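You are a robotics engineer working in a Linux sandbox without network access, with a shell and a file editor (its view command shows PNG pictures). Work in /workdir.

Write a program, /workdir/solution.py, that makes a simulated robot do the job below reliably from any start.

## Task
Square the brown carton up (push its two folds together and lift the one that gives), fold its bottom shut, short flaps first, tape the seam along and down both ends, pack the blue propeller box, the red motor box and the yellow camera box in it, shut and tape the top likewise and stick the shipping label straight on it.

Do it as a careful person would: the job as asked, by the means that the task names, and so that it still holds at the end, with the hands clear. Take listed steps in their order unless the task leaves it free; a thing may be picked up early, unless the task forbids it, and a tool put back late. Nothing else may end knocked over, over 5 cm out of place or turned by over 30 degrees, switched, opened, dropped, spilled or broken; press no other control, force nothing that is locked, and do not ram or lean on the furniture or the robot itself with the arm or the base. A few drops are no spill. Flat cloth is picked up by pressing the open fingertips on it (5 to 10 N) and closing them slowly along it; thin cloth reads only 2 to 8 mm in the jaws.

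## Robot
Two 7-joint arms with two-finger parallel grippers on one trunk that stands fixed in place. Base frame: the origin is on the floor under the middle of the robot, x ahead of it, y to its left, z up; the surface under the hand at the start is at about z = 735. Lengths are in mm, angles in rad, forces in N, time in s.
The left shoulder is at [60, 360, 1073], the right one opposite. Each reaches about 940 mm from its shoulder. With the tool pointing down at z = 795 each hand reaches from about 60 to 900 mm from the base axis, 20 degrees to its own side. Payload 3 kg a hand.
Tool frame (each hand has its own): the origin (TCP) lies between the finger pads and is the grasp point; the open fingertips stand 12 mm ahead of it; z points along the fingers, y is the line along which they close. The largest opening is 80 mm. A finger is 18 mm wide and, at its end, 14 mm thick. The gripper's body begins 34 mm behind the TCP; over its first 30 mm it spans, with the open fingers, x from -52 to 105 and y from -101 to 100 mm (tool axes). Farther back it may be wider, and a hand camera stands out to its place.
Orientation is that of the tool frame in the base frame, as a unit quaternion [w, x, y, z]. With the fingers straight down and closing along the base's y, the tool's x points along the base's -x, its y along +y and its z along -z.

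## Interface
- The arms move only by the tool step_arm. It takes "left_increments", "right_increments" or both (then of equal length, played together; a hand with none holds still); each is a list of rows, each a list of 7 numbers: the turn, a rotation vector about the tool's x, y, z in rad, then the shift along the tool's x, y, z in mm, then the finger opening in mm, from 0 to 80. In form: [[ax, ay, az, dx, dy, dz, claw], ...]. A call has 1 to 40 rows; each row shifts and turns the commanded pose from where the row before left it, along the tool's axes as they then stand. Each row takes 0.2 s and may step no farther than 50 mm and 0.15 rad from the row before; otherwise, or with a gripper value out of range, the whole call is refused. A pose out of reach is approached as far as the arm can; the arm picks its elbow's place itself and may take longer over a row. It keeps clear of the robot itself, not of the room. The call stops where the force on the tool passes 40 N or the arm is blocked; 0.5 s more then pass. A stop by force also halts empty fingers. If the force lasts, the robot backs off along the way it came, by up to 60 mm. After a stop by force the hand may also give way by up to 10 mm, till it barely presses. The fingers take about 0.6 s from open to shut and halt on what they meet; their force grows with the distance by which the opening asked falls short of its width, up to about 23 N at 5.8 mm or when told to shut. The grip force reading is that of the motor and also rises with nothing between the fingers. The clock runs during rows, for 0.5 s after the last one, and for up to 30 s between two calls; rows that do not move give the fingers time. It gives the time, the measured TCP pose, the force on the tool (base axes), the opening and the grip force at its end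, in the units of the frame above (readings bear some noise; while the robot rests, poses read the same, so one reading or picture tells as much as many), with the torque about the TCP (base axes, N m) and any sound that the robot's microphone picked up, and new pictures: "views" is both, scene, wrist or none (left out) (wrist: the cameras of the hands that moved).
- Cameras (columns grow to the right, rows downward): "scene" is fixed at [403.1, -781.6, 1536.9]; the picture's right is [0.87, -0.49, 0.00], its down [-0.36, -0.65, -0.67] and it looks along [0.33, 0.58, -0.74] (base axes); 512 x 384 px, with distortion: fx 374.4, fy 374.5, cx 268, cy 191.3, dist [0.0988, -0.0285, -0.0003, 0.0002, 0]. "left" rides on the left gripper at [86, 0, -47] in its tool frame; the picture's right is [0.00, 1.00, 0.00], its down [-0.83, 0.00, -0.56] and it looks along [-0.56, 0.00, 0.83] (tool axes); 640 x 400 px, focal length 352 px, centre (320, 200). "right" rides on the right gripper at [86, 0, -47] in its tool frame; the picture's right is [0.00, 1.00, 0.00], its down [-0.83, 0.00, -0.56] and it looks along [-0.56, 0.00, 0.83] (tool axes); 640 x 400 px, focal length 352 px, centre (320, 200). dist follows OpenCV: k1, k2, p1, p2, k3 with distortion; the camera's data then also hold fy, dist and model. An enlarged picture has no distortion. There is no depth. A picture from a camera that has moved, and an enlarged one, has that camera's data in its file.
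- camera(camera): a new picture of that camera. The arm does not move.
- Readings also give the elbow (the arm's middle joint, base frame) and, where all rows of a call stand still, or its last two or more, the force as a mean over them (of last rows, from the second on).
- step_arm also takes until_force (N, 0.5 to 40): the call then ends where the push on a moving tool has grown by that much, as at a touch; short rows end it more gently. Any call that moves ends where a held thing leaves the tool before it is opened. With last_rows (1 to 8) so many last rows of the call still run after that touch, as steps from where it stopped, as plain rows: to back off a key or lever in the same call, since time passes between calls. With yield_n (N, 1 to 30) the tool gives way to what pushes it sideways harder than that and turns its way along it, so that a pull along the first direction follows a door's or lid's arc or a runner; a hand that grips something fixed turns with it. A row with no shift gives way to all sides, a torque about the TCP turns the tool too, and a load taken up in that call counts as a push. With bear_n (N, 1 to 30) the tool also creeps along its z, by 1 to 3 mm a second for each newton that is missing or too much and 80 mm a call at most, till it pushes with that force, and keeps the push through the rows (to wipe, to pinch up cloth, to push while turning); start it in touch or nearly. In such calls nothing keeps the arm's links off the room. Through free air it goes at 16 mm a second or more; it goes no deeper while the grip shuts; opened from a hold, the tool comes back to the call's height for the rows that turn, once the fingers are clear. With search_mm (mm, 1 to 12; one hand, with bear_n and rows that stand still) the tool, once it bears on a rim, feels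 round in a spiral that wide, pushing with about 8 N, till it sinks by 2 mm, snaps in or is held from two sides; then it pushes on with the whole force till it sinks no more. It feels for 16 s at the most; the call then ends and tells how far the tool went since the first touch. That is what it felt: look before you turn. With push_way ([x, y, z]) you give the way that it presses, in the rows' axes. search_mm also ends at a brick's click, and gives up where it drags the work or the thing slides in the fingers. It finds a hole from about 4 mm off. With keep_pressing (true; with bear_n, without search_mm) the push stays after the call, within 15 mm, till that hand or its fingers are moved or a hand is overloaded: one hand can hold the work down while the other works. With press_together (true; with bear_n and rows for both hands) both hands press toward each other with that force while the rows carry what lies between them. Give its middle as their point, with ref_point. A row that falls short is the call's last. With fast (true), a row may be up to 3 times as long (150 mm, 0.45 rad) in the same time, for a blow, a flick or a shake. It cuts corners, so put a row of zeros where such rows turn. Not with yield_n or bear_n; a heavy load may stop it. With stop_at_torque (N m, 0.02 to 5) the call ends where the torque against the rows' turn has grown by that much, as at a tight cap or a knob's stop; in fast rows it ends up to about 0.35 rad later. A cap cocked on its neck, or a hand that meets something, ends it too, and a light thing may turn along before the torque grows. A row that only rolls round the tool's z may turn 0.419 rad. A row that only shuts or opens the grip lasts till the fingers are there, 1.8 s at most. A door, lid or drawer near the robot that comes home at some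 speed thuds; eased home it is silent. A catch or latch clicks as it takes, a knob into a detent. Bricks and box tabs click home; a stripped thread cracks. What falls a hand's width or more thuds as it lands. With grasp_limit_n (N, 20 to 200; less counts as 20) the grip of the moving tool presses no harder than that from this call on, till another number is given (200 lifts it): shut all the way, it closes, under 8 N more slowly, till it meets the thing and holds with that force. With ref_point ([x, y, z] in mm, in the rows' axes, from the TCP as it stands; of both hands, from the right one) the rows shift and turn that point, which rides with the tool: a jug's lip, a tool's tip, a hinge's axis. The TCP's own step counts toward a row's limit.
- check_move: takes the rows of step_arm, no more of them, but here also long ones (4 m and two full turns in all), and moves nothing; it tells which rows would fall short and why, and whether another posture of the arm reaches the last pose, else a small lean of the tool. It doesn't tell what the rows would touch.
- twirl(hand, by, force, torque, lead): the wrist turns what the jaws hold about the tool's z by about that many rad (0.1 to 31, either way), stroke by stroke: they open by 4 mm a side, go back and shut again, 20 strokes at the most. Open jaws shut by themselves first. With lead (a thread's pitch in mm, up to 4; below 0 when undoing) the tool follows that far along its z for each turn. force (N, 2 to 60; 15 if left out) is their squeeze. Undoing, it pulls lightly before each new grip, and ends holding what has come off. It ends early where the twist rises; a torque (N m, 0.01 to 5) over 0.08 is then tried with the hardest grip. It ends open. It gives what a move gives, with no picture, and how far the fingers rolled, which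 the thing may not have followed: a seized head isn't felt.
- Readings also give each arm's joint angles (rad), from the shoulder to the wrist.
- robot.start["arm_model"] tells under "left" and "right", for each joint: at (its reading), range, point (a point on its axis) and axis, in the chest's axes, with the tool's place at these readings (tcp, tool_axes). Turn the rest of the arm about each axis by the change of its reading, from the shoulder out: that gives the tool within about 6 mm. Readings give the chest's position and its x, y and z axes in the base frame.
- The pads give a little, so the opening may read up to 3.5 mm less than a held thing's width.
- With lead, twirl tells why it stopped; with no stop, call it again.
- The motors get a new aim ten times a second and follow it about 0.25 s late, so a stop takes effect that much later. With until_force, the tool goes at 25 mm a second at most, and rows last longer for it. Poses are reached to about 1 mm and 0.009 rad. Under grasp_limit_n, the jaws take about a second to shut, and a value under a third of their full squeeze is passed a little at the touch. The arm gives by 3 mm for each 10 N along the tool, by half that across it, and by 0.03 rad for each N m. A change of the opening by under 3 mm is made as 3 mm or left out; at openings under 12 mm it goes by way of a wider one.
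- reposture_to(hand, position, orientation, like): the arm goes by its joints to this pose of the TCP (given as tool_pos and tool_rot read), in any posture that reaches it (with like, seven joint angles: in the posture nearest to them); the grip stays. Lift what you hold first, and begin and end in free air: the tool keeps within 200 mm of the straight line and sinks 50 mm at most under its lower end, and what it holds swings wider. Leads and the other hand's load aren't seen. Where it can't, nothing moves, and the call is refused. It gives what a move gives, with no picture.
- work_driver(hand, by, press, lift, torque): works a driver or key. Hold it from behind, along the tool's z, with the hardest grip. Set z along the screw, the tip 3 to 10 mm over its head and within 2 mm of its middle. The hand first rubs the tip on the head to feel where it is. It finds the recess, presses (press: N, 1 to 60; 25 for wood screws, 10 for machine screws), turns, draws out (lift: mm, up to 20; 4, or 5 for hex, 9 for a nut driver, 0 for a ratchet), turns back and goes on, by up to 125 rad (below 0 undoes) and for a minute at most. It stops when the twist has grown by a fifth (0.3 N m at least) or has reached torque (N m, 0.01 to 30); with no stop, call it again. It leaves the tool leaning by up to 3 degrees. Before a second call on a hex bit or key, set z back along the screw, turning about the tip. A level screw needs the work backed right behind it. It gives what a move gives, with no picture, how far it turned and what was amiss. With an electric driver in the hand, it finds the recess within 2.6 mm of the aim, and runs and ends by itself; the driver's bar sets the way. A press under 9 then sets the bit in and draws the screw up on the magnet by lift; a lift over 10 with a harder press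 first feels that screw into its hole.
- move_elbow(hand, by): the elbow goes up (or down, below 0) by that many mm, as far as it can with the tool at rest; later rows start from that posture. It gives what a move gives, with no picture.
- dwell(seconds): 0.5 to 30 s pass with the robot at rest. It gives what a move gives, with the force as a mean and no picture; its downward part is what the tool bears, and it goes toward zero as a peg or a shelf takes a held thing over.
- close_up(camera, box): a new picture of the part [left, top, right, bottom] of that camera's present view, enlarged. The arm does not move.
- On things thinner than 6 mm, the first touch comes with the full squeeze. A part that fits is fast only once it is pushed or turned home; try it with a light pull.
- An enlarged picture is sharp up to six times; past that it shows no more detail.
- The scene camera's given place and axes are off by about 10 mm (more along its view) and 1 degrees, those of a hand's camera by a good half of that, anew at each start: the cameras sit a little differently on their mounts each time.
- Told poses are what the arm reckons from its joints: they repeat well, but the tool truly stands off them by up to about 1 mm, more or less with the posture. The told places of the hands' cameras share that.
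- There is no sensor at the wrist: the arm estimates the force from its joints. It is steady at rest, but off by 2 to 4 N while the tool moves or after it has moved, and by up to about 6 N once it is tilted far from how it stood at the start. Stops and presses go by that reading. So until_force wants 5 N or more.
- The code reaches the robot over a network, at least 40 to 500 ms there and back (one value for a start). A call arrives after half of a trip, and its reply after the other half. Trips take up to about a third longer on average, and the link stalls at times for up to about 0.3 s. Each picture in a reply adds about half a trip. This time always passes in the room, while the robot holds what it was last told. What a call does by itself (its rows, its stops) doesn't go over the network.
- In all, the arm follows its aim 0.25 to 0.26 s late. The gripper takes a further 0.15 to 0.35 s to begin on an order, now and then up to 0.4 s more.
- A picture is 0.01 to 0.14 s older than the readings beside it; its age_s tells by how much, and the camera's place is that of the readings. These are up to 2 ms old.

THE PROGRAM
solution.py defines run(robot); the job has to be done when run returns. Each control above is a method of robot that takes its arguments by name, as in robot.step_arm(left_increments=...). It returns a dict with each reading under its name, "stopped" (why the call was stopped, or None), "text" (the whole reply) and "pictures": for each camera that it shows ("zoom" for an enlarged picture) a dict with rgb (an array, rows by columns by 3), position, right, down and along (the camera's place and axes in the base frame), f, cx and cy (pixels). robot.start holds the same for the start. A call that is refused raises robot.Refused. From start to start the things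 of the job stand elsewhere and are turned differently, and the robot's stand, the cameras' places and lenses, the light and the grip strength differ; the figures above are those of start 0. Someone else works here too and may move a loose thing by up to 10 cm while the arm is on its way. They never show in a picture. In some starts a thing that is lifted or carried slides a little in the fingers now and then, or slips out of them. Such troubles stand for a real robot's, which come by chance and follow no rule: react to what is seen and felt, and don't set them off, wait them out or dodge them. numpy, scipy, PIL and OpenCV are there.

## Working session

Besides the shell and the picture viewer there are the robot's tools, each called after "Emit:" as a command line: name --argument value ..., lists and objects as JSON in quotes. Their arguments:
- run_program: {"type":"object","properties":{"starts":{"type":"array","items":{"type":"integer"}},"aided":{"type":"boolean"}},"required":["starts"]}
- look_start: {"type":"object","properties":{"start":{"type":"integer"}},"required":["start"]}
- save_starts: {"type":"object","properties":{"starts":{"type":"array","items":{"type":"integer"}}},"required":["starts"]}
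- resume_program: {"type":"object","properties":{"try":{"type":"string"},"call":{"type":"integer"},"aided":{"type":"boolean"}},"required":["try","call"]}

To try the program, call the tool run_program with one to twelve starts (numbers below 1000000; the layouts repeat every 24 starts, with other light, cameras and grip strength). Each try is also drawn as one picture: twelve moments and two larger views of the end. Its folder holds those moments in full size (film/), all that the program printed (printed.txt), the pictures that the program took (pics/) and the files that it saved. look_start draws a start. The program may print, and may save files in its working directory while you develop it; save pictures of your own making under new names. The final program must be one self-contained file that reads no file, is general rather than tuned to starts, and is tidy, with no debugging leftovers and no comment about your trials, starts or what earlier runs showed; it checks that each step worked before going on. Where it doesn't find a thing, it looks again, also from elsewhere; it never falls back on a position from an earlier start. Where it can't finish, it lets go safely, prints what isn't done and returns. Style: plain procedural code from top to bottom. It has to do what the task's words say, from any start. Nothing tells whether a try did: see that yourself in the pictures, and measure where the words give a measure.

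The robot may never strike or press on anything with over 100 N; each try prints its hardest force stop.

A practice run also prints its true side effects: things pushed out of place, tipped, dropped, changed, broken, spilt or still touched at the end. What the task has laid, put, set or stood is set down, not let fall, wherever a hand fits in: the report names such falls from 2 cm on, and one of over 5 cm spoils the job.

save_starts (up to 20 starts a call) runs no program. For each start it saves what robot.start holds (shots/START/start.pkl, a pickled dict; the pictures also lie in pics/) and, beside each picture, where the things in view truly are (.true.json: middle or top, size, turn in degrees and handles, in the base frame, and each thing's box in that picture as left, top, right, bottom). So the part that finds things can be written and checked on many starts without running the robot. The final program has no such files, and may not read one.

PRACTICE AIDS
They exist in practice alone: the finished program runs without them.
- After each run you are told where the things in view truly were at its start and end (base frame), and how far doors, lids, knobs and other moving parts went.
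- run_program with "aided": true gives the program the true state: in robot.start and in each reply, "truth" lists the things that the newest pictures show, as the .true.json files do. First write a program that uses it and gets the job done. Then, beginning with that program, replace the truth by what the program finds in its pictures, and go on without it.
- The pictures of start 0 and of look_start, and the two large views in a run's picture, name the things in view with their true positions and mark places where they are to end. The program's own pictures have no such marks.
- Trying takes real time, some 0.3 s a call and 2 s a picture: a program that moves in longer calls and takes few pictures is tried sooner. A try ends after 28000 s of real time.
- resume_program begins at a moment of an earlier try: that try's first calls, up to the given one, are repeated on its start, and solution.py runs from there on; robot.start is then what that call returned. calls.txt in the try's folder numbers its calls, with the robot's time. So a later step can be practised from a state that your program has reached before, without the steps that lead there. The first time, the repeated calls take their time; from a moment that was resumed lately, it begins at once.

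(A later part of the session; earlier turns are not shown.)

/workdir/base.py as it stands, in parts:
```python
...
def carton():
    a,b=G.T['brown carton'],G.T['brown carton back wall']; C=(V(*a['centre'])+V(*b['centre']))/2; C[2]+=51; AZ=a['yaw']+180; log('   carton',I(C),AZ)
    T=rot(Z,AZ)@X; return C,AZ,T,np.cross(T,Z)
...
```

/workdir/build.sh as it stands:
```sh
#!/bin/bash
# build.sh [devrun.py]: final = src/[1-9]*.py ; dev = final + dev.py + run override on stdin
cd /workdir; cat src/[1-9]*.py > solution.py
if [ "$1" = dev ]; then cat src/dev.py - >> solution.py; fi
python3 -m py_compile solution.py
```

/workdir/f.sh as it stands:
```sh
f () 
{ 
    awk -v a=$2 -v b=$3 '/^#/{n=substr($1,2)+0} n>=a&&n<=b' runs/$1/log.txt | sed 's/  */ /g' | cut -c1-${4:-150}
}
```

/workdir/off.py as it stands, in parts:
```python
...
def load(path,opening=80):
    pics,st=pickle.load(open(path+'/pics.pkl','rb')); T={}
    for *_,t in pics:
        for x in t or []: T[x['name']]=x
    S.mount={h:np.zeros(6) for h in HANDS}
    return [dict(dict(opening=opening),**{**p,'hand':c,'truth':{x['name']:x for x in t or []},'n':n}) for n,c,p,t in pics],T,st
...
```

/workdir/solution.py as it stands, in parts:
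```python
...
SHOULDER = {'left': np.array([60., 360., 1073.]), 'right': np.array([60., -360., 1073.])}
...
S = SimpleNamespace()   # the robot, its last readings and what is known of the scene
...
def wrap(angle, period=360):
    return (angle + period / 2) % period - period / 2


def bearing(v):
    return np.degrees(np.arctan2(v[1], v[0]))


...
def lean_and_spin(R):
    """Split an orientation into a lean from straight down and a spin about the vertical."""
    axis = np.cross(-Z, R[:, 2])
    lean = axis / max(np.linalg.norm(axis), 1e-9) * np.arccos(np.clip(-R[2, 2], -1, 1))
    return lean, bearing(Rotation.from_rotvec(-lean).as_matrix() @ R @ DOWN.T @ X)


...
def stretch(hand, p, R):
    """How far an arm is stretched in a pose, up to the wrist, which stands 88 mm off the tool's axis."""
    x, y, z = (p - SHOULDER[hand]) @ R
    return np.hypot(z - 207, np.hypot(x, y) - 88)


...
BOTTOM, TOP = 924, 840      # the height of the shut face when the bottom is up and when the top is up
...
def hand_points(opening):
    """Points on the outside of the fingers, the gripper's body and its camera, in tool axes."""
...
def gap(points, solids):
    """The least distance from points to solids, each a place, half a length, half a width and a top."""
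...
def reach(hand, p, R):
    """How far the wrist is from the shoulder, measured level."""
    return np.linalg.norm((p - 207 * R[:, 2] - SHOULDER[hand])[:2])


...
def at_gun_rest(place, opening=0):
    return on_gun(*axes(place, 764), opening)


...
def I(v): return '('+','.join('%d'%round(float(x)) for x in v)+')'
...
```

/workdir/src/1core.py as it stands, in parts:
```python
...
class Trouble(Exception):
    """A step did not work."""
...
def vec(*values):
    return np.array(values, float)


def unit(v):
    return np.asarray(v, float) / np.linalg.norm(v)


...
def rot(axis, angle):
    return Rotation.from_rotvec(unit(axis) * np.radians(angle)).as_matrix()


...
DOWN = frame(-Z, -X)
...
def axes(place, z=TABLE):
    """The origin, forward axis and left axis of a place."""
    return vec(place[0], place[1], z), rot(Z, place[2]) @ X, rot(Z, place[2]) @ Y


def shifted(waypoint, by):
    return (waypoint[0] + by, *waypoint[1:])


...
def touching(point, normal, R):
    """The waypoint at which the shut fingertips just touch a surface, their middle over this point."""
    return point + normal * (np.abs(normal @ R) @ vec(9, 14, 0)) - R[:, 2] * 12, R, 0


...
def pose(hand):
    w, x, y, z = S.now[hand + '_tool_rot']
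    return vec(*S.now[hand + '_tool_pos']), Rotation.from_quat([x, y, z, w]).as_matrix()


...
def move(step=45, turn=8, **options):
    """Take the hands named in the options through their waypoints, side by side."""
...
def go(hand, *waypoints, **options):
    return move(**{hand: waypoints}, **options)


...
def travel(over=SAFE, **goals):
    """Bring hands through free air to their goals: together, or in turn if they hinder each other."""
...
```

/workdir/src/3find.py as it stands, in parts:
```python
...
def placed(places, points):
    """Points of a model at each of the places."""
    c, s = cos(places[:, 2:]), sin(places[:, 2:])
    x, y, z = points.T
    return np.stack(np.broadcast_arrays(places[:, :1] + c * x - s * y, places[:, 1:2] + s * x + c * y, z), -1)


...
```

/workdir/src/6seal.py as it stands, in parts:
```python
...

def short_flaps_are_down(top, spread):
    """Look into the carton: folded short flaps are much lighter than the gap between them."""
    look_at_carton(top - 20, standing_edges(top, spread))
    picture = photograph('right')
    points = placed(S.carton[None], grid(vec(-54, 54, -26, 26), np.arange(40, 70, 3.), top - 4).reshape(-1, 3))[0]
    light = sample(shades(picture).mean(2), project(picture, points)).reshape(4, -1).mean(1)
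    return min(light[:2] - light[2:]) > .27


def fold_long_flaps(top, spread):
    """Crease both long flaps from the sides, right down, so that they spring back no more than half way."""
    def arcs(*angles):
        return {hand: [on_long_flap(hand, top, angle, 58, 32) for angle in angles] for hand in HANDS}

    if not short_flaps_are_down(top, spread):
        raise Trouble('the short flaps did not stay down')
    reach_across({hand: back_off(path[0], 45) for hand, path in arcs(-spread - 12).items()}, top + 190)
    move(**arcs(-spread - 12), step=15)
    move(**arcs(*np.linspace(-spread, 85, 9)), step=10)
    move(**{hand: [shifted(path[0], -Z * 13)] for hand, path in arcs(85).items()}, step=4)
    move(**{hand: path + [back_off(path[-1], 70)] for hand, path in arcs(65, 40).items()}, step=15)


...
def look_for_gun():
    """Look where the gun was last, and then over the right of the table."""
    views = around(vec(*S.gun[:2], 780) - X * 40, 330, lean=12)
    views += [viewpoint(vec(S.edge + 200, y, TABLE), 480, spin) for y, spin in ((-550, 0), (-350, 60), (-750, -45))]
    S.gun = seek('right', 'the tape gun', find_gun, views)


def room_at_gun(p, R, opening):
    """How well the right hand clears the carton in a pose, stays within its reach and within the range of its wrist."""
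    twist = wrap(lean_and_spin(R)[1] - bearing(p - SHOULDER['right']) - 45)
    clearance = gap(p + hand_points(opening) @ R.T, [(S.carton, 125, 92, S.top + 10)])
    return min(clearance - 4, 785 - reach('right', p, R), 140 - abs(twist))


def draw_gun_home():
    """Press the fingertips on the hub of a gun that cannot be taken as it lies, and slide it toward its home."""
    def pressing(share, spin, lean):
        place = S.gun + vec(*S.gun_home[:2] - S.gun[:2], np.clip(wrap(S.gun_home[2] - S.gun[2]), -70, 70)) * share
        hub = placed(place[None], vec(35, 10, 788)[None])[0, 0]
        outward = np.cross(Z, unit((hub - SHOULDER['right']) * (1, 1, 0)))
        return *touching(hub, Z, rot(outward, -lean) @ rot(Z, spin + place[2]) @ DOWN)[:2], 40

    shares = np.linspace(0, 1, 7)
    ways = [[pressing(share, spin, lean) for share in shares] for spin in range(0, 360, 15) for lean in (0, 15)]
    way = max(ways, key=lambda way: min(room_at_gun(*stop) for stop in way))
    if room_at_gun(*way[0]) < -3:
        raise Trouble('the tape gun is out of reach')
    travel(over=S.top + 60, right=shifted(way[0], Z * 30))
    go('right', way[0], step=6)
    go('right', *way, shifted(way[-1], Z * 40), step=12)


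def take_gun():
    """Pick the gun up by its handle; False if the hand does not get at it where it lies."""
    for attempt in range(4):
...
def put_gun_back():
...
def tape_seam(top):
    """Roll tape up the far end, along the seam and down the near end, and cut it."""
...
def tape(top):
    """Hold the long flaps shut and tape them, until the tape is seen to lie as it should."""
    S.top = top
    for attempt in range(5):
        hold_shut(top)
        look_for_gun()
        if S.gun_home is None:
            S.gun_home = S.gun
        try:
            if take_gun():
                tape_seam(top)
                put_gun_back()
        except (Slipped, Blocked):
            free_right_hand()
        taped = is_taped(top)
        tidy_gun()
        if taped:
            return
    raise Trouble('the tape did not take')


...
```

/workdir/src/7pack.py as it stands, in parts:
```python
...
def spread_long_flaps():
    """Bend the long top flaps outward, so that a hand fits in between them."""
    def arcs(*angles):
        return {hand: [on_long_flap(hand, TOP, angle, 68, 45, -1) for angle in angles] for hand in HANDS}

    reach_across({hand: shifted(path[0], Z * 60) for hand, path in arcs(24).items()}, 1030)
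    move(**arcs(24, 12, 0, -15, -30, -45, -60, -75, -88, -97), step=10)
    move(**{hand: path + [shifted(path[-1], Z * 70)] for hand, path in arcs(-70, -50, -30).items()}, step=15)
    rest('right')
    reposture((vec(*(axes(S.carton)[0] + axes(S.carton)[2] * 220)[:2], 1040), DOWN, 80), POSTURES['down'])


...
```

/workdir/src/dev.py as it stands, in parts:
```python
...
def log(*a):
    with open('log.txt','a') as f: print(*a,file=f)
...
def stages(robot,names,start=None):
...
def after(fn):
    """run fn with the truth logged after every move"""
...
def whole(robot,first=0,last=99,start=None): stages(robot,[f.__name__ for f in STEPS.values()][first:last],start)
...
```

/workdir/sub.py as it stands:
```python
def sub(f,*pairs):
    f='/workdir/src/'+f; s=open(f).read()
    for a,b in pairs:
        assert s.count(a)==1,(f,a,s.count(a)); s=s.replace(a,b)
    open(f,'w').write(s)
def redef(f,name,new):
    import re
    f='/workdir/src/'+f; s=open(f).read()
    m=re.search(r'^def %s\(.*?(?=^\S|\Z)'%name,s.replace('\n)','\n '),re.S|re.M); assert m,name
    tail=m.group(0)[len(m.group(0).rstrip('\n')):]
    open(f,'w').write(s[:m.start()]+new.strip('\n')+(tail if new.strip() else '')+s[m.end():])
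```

View /workdir/runs/107_start55/s01.png

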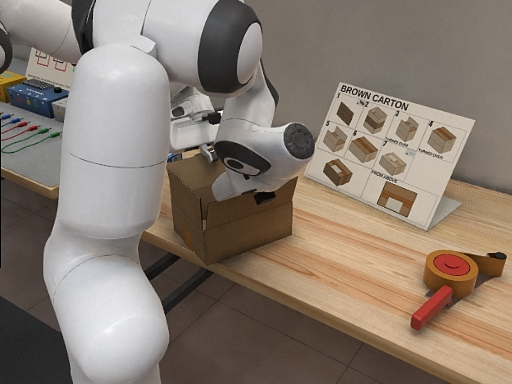

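```bash
cd /workdir; cat off.py | head -30; . f.sh; f 107_start59 0 12 250;  f 107_start59 120 130 250; python3 - <<'E'
import pickle,numpy as np
exec(open('/workdir/solution.py').read())
for n in('survey','tape_bottom','fold_top'):
    st=pickle.load(open(f'runs/107_start59/mark_{n}.pkl','rb'))[0]; vars(S).update(st); S.top=TOP
    p,R,o=at_gun_rest(S.gun,80)
    twist = wrap(lean_and_spin(R)[1] - bearing(p - SHOULDER['right']) - 45)
    print(n,S.gun,S.carton,reach('right',p,R),stretch('right',p,R),stretch('right',p+Z*75,R),twist,gap(p + hand_points(80) @ R.T, [(S.carton, 125, 92, S.top + 10)]))
st=pickle.load(open('runs/107_start59/pics.pkl','rb'))[1]; vars(S).update(st)
p,R,o=at_gun_rest(S.gun,80); print(S.gun,reach('right',p,R),stretch('right',p,R))
E
```

```text
import glob,pickle,time,sys
for f in sorted(glob.glob('/workdir/src/[1-9]*.py')): exec(open(f).read())
np.set_printoptions(suppress=True,precision=2,linewidth=200)
def load(path,opening=80):
    pics,st=pickle.load(open(path+'/pics.pkl','rb')); T={}
    for *_,t in pics:
        for x in t or []: T[x['name']]=x
    S.mount={h:np.zeros(6) for h in HANDS}
    return [dict(dict(opening=opening),**{**p,'hand':c,'truth':{x['name']:x for x in t or []},'n':n}) for n,c,p,t in pics],T,st
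def show(ims,cols=3,sc=1,out='v/a.png'):
    ims=list(ims)+[0*ims[0]]*(-len(ims)%cols)
    cv2.imwrite(out,cv2.resize(np.vstack([np.hstack(ims[i:i+cols]) for i in range(0,len(ims),cols)]),None,fx=sc,fy=sc,interpolation=cv2.INTER_AREA)[...,::-1])
def draw(p,edges,place,im=None,col=(0,255,0)):
    im=p['rgb'].copy() if im is None else im
    for e in edges:
        a,b=project(p,placed(vec(*place)[None],np.array(e[:2]))[0]); cv2.line(im,tuple((a*16).astype(int)),tuple((b*16).astype(int)),col,1,cv2.LINE_AA,4)
    return im
def err(p,t,dy=0,per=360): return None if p is None else (p-vec(*t['centre'][:2],0)+Z*(wrap(p[2]-t['yaw']-dy,per)-p[2])).round(1)
def ortho(p,place,z,xr,yr,res=.4,st=20):
    xs,ys=np.arange(*xr,res),np.arange(yr[1],yr[0],-res); G=grid(xs,ys,z).swapaxes(0,1); W=placed(vec(*place)[None],G.reshape(-1,3))[0].reshape(G.shape)
    o=sample(p['rgb'],project(p,W)).copy(); g=o.copy()
    if st:
        for v in range(-600,600,st): cv2.line(g,(int((v-xs[0])/res),0),(int((v-xs[0])/res),3000),(0,255,0) if v else (0,0,255)); cv2.line(g,(0,int((ys[0]-v)/res)),(3000,int((ys[0]-v)/res)),(0,255,0) if v else (0,0,255))
    return cv2.addWeighted(o,.7,g,.3,0)
#1 l(400,150,1190) e(0,0,0) F(-2,0,-2) g80 r(400,-430,1190) e(0,0,0) F(4,-2,0) g80 
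#4 l(621,260,1079) e(1,0,-1) F(-1,1,-1) g80 r(621,-440,1080) e(1,0,0) F(4,-2,0) g80 
#7 l(620,100,1001) e(0,0,1) F(0,0,-2) g80 r(620,-340,1001) e(0,0,1) F(2,-2,0) g80 
 T lW=2
 carton est [ 769.2 -252.4 -26.2] true front ([768.0, -254.0, 737.0], -116.0) back [693.0, -406.0, 747.0]
== survey call 10 t=12
edge 559 end 347.0 blue (787,167,-47) [-1.1 0.6 -0.1] red (738,-38,-7) [ 0.5 -0.9 0.2] yellow (629,122,59) [ 0.1 -0.4 0.6] label [-0. -0. 0.5] gun (859,-602,30) [-0.8 2.7 0.2]
#11 r(520,-520,1091) e(0,0,1) F(2,0,0) g80 
#12 l(629,122,818) e(0,1,1) F(-1,2,-1) g65 
#120 l(586,-150,936) e(1,-1,9) F(1,0,14) g39 
 look q0.62 n1 (670,-136,8) err (1,2,-1)
#122 r(694,-604,1000) e(-1,-1,1) F(4,0,1) g80 
#123 r(696,-602,999) e(0,0,0) F(4,0,0) g80 
#125 r(836,-638,839) e(0,0,0) F(3,-1,-1) g80 
 confirm True
#127 r(836,-638,804) e(1,0,0) F(3,0,0) g60 
#128 r(836,-639,765) e(0,0,1) F(2,-1,2) g60 
#129 r(835,-639,764) e(0,0,0) F(1,0,1) g22 M-0.19 gf32 
#130 r(836,-639,809) e(1,0,0) F(3,-3,-5) g22 M-0.14 gf32 
survey [ 859.23 -602.27   30.19] [ 769.2  -252.37  -26.18] 780.6610422354128 706.0059478803227 696.3149213367101 4.901395888255905 163.8823036687392
tape_bottom [ 862.59 -602.27   31.2 ] [ 673.31 -138.53   10.56] 785.436474872168 710.5588659630001 700.9731592720286 5.853130556847475 330.5833580731251
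fold_top [ 862.59 -602.27   31.2 ] [ 671.1  -139.02    7.78] 785.436474872168 710.5588659630001 700.9731592720286 5.853130556847475 327.93642275352545
[ 862.79 -602.31   30.9 ] 785.1289970151086 710.3037338441344
```

```bash
cd /workdir; cat sub.py; cat lays.py | head -30; python3 - <<'E'
import pickle,glob,numpy as np
exec(open('/workdir/solution.py').read())
seen={}
for f in sorted(glob.glob('runs/*/mark_survey.pkl')):
    n=int(f.split('start')[1].split('/')[0])%24
    try:
        st=pickle.load(open(f,'rb'))[0]; p,R,o=at_gun_rest(st['gun'],80); seen[n]=(round(stretch('right',p,R)),I(st['gun']),round(st['edge']))
    except Exception as e: pass
for k in sorted(seen,key=lambda k:-seen[k][0]): print(k,seen[k])
E
```

```text
def sub(f,*pairs):
    f='/workdir/src/'+f; s=open(f).read()
    for a,b in pairs:
        assert s.count(a)==1,(f,a,s.count(a)); s=s.replace(a,b)
    open(f,'w').write(s)
def redef(f,name,new):
    import re
    f='/workdir/src/'+f; s=open(f).read()
    m=re.search(r'^def %s\(.*?(?=^\S|\Z)'%name,s.replace('\n)','\n '),re.S|re.M); assert m,name
    tail=m.group(0)[len(m.group(0).rstrip('\n')):]
    open(f,'w').write(s[:m.start()]+new.strip('\n')+(tail if new.strip() else '')+s[m.end():])
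import json
def layout(k):
    T={}
    for c in('scene','left','right'):
        for t in json.load(open(f'/workdir/shots/{k}/pics/000_{c}.true.json'))['things']: T[t['name']]=t
    return T
11 (706, '(859,-602,30)', 559)
3 (696, '(880,-614,2)', 559)
0 (682, '(817,-650,26)', 509)
18 (668, '(817,-600,31)', 509)
5 (635, '(793,-651,5)', 509)
17 (631, '(839,-536,-2)', 558)
13 (619, '(846,-422,2)', 560)
9 (619, '(821,-564,-7)', 509)
14 (612, '(819,-506,8)', 561)
15 (607, '(769,-636,5)', 560)
1 (596, '(780,-611,-8)', 558)
4 (591, '(803,-517,-4)', 510)
22 (565, '(720,-637,5)', 509)
16 (559, '(769,-535,-15)', 508)
7 (536, '(702,-638,-11)', 509)
10 (536, '(738,-514,6)', 459)
23 (532, '(709,-626,-21)', 509)
6 (522, '(704,-562,7)', 510)
21 (521, '(669,-634,6)', 459)
12 (520, '(660,-661,-1)', 459)
8 (512, '(720,-488,5)', 512)
2 (505, '(698,-518,10)', 460)
20 (502, '(712,-517,-12)', 460)
19 (468, '(672,-483,7)', 462)
```

```bash
cd /workdir; python3 - <<'E'
from sub import *
sub('6seal.py',("return min(clearance - 4, 785 - reach('right', p, R), 140 - abs(twist))","return min(clearance - 4, 715 - stretch('right', p, R), 140 - abs(twist))"),
("""        if S.gun_home is None:
            S.gun_home = S.gun
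""","""        if S.gun_home is None:      # a gun at the limit of the arm's reach goes back a little nearer
            nearer = np.clip(stretch('right', *at_gun_rest(S.gun)[:2]) - 703, 0, 35)
            S.gun_home = S.gun + unit((SHOULDER['right'] - S.gun) * (1, 1, 0)) * nearer
"""),
("""        try:
            if take_gun():
                tape_seam(top)
                put_gun_back()
""","""        try:
            if take_gun():
                tape_seam(top)
                put_gun_back()
            else:
                draw_gun_home()
                continue
"""))
redef('6seal.py','draw_gun_home','''
def draw_gun_home():
    """Press the fingertips on the hub or the handle of a gun that cannot be taken as it lies, and slide it home."""
    def pressing(share, spot, opening, spin, lean):
        place = S.gun + vec(*S.gun_home[:2] - S.gun[:2], np.clip(wrap(S.gun_home[2] - S.gun[2]), -70, 70)) * share
        point = placed(place[None], spot[None])[0, 0]
        outward = np.cross(Z, unit((point - SHOULDER['right']) * (1, 1, 0)))
        return *touching(point, Z, rot(outward, -lean) @ rot(Z, spin + place[2]) @ DOWN)[:2], opening

    shares = np.linspace(0, 1, 7)
    holds = [(vec(35, 10, 786), 40, spin) for spin in range(0, 360, 15)]
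    holds += [(vec(-80, -17.5, 774.5), 30, spin) for spin in (-90, 90)]
    ways = [[pressing(share, *hold, lean) for share in shares] for hold in holds for lean in (0, 15)]
    way = max(ways, key=lambda way: min(room_at_gun(*way[0]), 0) * 9 + min(20, *(room_at_gun(*stop) for stop in way)))
    if room_at_gun(*way[0]) < -3:
        raise Trouble('the tape gun is out of reach')
    travel(over=S.top + 60, right=shifted(way[0], Z * 30))
    go('right', way[0], step=6)
    go('right', *way, shifted(way[-1], Z * 40), step=12)
''')
E
./build.sh dev <<'E'
def run(robot):
    def f():
        S.top=800
        for d in ((-30,10,0),(-50,60,25),(40,-50,-25)):
            look_for_gun(); log('gun',S.gun); S.gun_home=S.gun+d
            after(draw_gun_home); look_for_gun(); log('  -> off',S.gun-S.gun_home)
    stages(robot,['survey',f])
E
```

```text
(no output)
```

Emit:
run_program --starts '[59]' --aided true

```text
start 59: the program ran to its end; ended at 44 s after 22 calls; force stops 1, the hardest at 40 N; side effects: none; picture: runs/108_start59/film.png
truly, at the start (base frame, mm): brown carton middle [768.0, -254.0, 737.0], turned -116.0 degrees; blue propeller box middle [788.0, 166.0, 750.0], turned 133.0 degrees; brown carton inside top [728.0, -234.0, 823.0], turned -116.0 degrees; red motor box middle [738.0, -37.0, 752.0], turned -7.0 degrees; yellow camera box middle [629.0, 122.0, 752.0], turned 58.0 degrees; shipping label middle [875.0, -15.0, 810.0], turned -113.0 degrees; brown carton back bottom flap middle [609.0, -365.0, 747.0], turned to 0.0 degrees (shut 90.0, open 0.0); brown carton right bottom flap middle [597.0, -398.0, 740.0], turned to -0.0 degrees (shut 90.0, open 0.0); brown carton back wall middle [693.0, -406.0, 747.0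], turned to 178.0 degrees (shut 90.0, open 0.0); brown carton right wall middle [678.0, -438.0, 740.0], turned to 2.0 degrees (shut 90.0, open 0.0); brown carton front bottom flap middle [684.0, -212.0, 737.0], turned to 0.0 degrees (shut 90.0, open 0.0); label feeder middle [899.0, -26.0, 772.0], turned -113.0 degrees; brown carton left bottom flap middle [703.0, -182.0, 744.0], turned to 0.0 degrees (shut 90.0, open 0.0); brown carton back top flap middle [778.0, -448.0, 747.0], turned to 0.0 degrees (shut 90.0, open 0.0); brown carton right top flap middle [759.0, -477.0, 740.0], turned to -0.0 degrees (shut 90.0, open 0.0); brown carton left wall middle [784.0, -222.0, 744.0], turned to 2.0 degrees (shut 90.0, open 0.0)
truly, at the end (base frame, mm): blue propeller box middle [788.0, 166.0, 750.0], turned 133.0 degrees; brown carton inside top [728.0, -234.0, 823.0], turned -116.0 degrees; red motor box middle [738.0, -37.0, 752.0], turned -7.0 degrees; yellow camera box middle [629.0, 122.0, 752.0], turned 58.0 degrees; shipping label middle [875.0, -15.0, 810.0], turned -113.0 degrees; brown carton right bottom flap middle [597.0, -398.0, 740.0], turned to -0.0 degrees (shut 90.0, open 0.0); brown carton back bottom flap middle [609.0, -365.0, 747.0], turned to 0.0 degrees (shut 90.0, open 0.0); brown carton right wall middle [678.0, -438.0, 740.0], turned to 2.0 degrees (shut 90.0, open 0.0); brown carton back wall middle [693.0, -406.0, 747.0], turned to 178.0 degrees (shut 90.0, open 0.0); brown carton right top flap middle [759.0, -477.0, 740.0], turned to -0.0 degrees (shut 90.0, open 0.0); brown carton back top flap middle [778.0, -448.0, 747.0], turned to 0.0 degrees (shut 90.0, open 0.0)
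truly, parts that move: brown carton back bottom flap turns from 90 (shut) to 0 (open) degrees: 0 at the start, 0 to 0 on the way, 0 at the end; brown carton right bottom flap turns from 90 (shut) to 0 (open) degrees: -0 at the start, -0 to -0 on the way, -0 at the end; brown carton back wall turns from 90 (shut) to 0 (open) degrees: 178 at the start, 178 to 178 on the way, 178 at the end; brown carton right wall turns from 90 (shut) to 0 (open) degrees: 2 at the start, 2 to 2 on the way, 2 at the end; brown carton front bottom flap turns from 90 (shut) to 0 (open) degrees: 0 at the start, 0 to 0 on the way, 0 at the end; brown carton left bottom flap turns from 90 (shut) to 0 (open) degrees: 0 at the start, 0 to 0 on the way, 0 at the end; brown carton back top flap turns from 90 (shut) to 0 (open) degrees: 0 at the start, 0 to 0 on the way, 0 at the end; brown carton right top flap turns from 90 (shut) to 0 (open) degrees: -0 at the start, -0 to -0 on the way, -0 at the end
```

```bash
cd /workdir; cat runs/108_start59/log.txt | sed 's/  */ /g' | cut -c1-200 | tail -50
```

```text
#1 l(400,150,1190) e(0,0,0) F(-2,1,-2) g80 r(400,-430,1190) e(0,0,0) F(4,-2,0) g80 
#4 l(620,260,1080) e(0,0,0) F(-2,2,-1) g80 r(620,-440,1080) e(0,0,0) F(4,-1,-1) g80 
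#7 l(621,100,1001) e(1,0,1) F(0,1,-1) g80 r(620,-340,1001) e(0,0,1) F(2,-1,0) g80 
 T lW=2
 carton est [ 769.1 -252.5 -26.3] true front ([768.0, -254.0, 737.0], -116.0) back [693.0, -406.0, 747.0]
== survey call 10 t=12
edge 558 end 347.0 blue (787,166,-48) [-1.2 0.3 -0.6] red (738,-38,-7) [-0.5 -0.8 -0.4] yellow (629,122,59) [ 0.1 -0.3 0.9] label [ 0.2 -0.2 0.5] gun (861,-603,30) [ 0.7 2.2 -0.4]
#11 r(697,-603,1000) e(0,-1,1) F(3,0,2) g80 
gun [ 861.11 -603.73 30.51]
#13 r(798,-658,822) e(0,0,2) F(2,0,0) g30 M-0.03 gf0 
 T
#15 r(797,-658,819) e(-1,0,-1) F(2,-1,0) g30 M-0.12 gf0 
 T
#17 r(798,-660,794) e(0,-2,4) F(2,0,5) g30 M-0.13 gf0 stopped in row 5 (right hand): the force on the tool passed its limit at 40 N (the readings are from after the stop); the commanded pose is now th
FAIL Blocked('a hand ran into something') [('f', 1957), ('after', 1905), ('draw_gun_home', 1264), ('go', 151), ('g', 1903), ('move', 145)]
 q [ 0.6 0.28 -0.18 1.89 0.06 0.98 1.18] [-0.1 1.1 -0.41 1.22 0.54 0.66 0.39]
 snap s01
 T
letting go
#19 l(620,101,1001) e(0,0,0) F(0,0,-1) g80 r(798,-660,793) e(0,0,0) F(3,-1,5) g50 
#20 l(621,100,1071) e(0,-1,0) F(0,0,-2) g80 r(781,-653,860) e(-1,-1,-2) F(2,-2,1) g50 
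#21 l(420,300,1090) e(0,0,0) F(-1,2,0) g80 r(519,-521,1088) e(-1,-1,-2) F(2,-2,0) g80 
#22 r(520,-520,1090) e(0,0,0) F(1,-2,-1) g80 
```

```bash
cd /workdir; python3 - <<'E'
from sub import *
sub('6seal.py',("(vec(35, 10, 786), 40, spin)","(vec(35, 10, 792), 40, spin)"),("vec(-80, -17.5, 774.5)","vec(-80, -17.5, 780.5)"),
("""    go('right', way[0], step=6)
    go('right', *way, shifted(way[-1], Z * 40), step=12)
""","""    go('right', way[0], step=6)
    go('right', *way[:1] * 4, *way, step=8, bear_n=14)
    S.aim['right'] = pose('right')
    go('right', shifted(S.aim['right'], Z * 40))
"""))
E
./build.sh dev <<'E'
def run(robot):
    def f():
        S.top=800
        for d in ((-30,10,0),(-50,60,25),(40,-50,-25)):
            look_for_gun(); log('gun',S.gun); S.gun_home=S.gun+d
            draw_gun_home(); look_for_gun(); log('  -> off',S.gun-S.gun_home)
    stages(robot,[f],'/workdir/runs/108_start59/mark_survey.pkl')
E
```

```text
(no output)
```

Emit:
resume_program --try "108_start59" --call 10 --aided true

```text
start 59: the program ran to its end; ended at 76 s after 27 calls; force stops 0; side effects: none; picture: runs/109_start59/film.png
truly, at the start (base frame, mm): brown carton middle [768.0, -254.0, 737.0], turned -116.0 degrees; blue propeller box middle [788.0, 166.0, 750.0], turned 133.0 degrees; brown carton inside top [728.0, -234.0, 823.0], turned -116.0 degrees; red motor box middle [738.0, -37.0, 752.0], turned -7.0 degrees; yellow camera box middle [629.0, 122.0, 752.0], turned 58.0 degrees; shipping label middle [875.0, -15.0, 810.0], turned -113.0 degrees; brown carton back bottom flap middle [609.0, -365.0, 747.0], turned to 0.0 degrees (shut 90.0, open 0.0); brown carton right bottom flap middle [597.0, -398.0, 740.0], turned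 to -0.0 degrees (shut 90.0, open 0.0); brown carton back wall middle [693.0, -406.0, 747.0], turned to 178.0 degrees (shut 90.0, open 0.0); brown carton right wall middle [678.0, -438.0, 740.0], turned to 2.0 degrees (shut 90.0, open 0.0); brown carton front bottom flap middle [684.0, -212.0, 737.0], turned to 0.0 degrees (shut 90.0, open 0.0); label feeder middle [899.0, -26.0, 772.0], turned -113.0 degrees; brown carton left bottom flap middle [703.0, -182.0, 744.0], turned to 0.0 degrees (shut 90.0, open 0.0); brown carton back top flap middle [778.0, -448.0, 747.0], turned to 0.0 degrees (shut 90.0, open 0.0); brown carton right top flap middle [759.0, -477.0, 740.0], turned to -0.0 degrees (shut 90.0, open 0.0); brown carton left wall middle [784.0, -222.0, 744.0], turned to 2.0 degrees (shut 90.0, open 0.0)
truly, at the end (base frame, mm): brown carton middle [766.0, -249.0, 737.0], turned -120.0 degrees; blue propeller box middle [788.0, 166.0, 750.0], turned 133.0 degrees; red motor box middle [738.0, -37.0, 752.0], turned -7.0 degrees; yellow camera box middle [629.0, 122.0, 752.0], turned 58.0 degrees; shipping label middle [875.0, -15.0, 810.0], turned -113.0 degrees; brown carton right top flap middle [739.0, -472.0, 740.0], turned to -0.0 degrees (shut 90.0, open 0.0); brown carton right wall middle [662.0, -426.0, 740.0], turned to 2.0 degrees (shut 90.0, open 0.0); brown carton back top flap middle [761.0, -443.0, 747.0], turned to 0.0 degrees (shut 90.0, open 0.0); brown carton back wall middle [680.0, -396.0, 747.0], turned to 178.0 degrees (shut 90.0, open 0.0); brown carton right bottom flap middle [584.0, -381.0, 740.0], turned to -0.0 degrees (shut 90.0, open 0.0); red tape gun middle [844.0, -602.0, 764.0], turned 20.0 degrees; brown carton back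 bottom flap middle [599.0, -348.0, 747.0], turned to 0.0 degrees (shut 90.0, open 0.0); label feeder middle [899.0, -26.0, 772.0], turned -113.0 degrees; brown carton left bottom flap middle [706.0, -173.0, 744.0], turned to 0.0 degrees (shut 90.0, open 0.0); brown carton front bottom flap middle [685.0, -202.0, 737.0], turned to 0.0 degrees (shut 90.0, open 0.0); brown carton front top flap middle [847.0, -297.0, 737.0], turned to 0.0 degrees (shut 90.0, open 0.0)
truly, parts that move: brown carton back bottom flap turns from 90 (shut) to 0 (open) degrees: 0 at the start, 0 to 0 on the way, 0 at the end; brown carton right bottom flap turns from 90 (shut) to 0 (open) degrees: -0 at the start, -0 to -0 on the way, -0 at the end; brown carton back wall turns from 90 (shut) to 0 (open) degrees: 178 at the start, 178 to 178 on the way, 178 at the end; brown carton right wall turns from 90 (shut) to 0 (open) degrees: 2 at the start, 2 to 2 on the way, 2 at the end; brown carton front bottom flap turns from 90 (shut) to 0 (open) degrees: 0 at the start, 0 to 0 on the way, 0 at the end; brown carton left bottom flap turns from 90 (shut) to 0 (open) degrees: 0 at the start, 0 to 0 on the way, 0 at the end; brown carton back top flap turns from 90 (shut) to 0 (open) degrees: 0 at the start, 0 to 0 on the way, 0 at the end; brown carton right top flap turns from 90 (shut) to 0 (open) degrees: -0 at the start, -0 to -0 on the way, -0 at the end
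```

```bash
cd /workdir; cat runs/109_start59/log.txt | sed 's/  */ /g' | cut -c1-200 | tail -50
```

```text
#11 r(697,-603,1000) e(0,-1,1) F(3,0,2) g80 
gun [ 861.1 -603.65 30.33]
#13 r(798,-659,826) e(0,-1,0) F(2,-1,-1) g30 M-0.15 gf0 
#14 r(798,-659,800) e(0,-1,4) F(3,-1,3) g30 M-0.25 gf0 
#15 r(776,-653,792) e(8,-5,-4) F(6,-3,18) g29 M0.01 gf0 
#16 r(772,-651,820) e(-3,2,-13) F(2,0,0) g30 M-0.15 gf0 
#17 r(694,-604,988) e(-3,0,-12) F(4,-2,0) g80 
#18 r(697,-604,1000) e(0,0,0) F(2,0,-1) g80 
 -> off [ 13.38 -14.24 -6.39]
#20 r(681,-607,999) e(0,1,0) F(2,-1,0) g80 
gun [ 844.8 -608.66 23.77]
#22 r(778,-657,822) e(0,0,0) F(2,-1,-1) g30 M0.01 gf0 
#23 r(778,-656,794) e(0,1,1) F(3,0,3) g30 M-0.28 gf0 
#24 r(758,-622,793) e(2,-2,1) F(4,-7,13) g30 M-0.02 gf0 
#25 r(755,-620,824) e(-2,3,-10) F(2,-1,0) g30 M0.04 gf0 
#26 r(681,-606,991) e(0,3,-8) F(2,1,-2) g80 
#27 r(681,-609,999) e(0,0,0) F(2,0,1) g80 
 -> off [10.28 -7.03 -7.81]
#29 r(641,-555,999) e(0,1,0) F(2,0,1) g80 
gun [ 804.63 -556.69 40.47]
#31 r(755,-622,823) e(0,0,0) F(2,0,1) g30 M-0.04 gf0 
#32 r(755,-623,794) e(0,-1,1) F(3,-1,1) g30 M-0.19 gf0 
#33 r(775,-644,793) e(3,1,1) F(1,4,14) g30 M-0.22 gf0 
#34 r(773,-646,824) e(-2,-2,-9) F(3,0,0) g30 M0.03 gf0 
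#35 r(642,-556,993) e(1,0,-6) F(5,0,0) g80 
#36 r(641,-557,999) e(0,0,0) F(2,0,0) g80 
 -> off [2.36 5.82 3.78]
```

```bash
cd /workdir; python3 - <<'E'
from sub import *
sub('6seal.py',("def short_flaps_are_down(",'''def sweep(paths):
    """Push both long flaps along these paths; after a jam, start over a little farther along the carton."""
    for aside in (0, 8, -8):
        by = axes(S.carton)[1] * aside
        with suppress(Blocked):
            return move(**{hand: [shifted(stop, by) for stop in path] for hand, path in paths.items()}, step=10)
    raise Trouble('a long flap jammed')


def short_flaps_are_down('''),
("    move(**arcs(*np.linspace(-spread, 85, 9)), step=10)","    sweep(arcs(*np.linspace(-spread, 85, 9)))"))
sub('7pack.py',("    move(**arcs(24, 12, 0, -15, -30, -45, -60, -75, -88, -97), step=10)","    sweep(arcs(24, 12, 0, -15, -30, -45, -60, -75, -88, -97))"))
E
./build.sh dev <<'E'
def run(robot): whole(robot)
E
```

```text
(no output)
```

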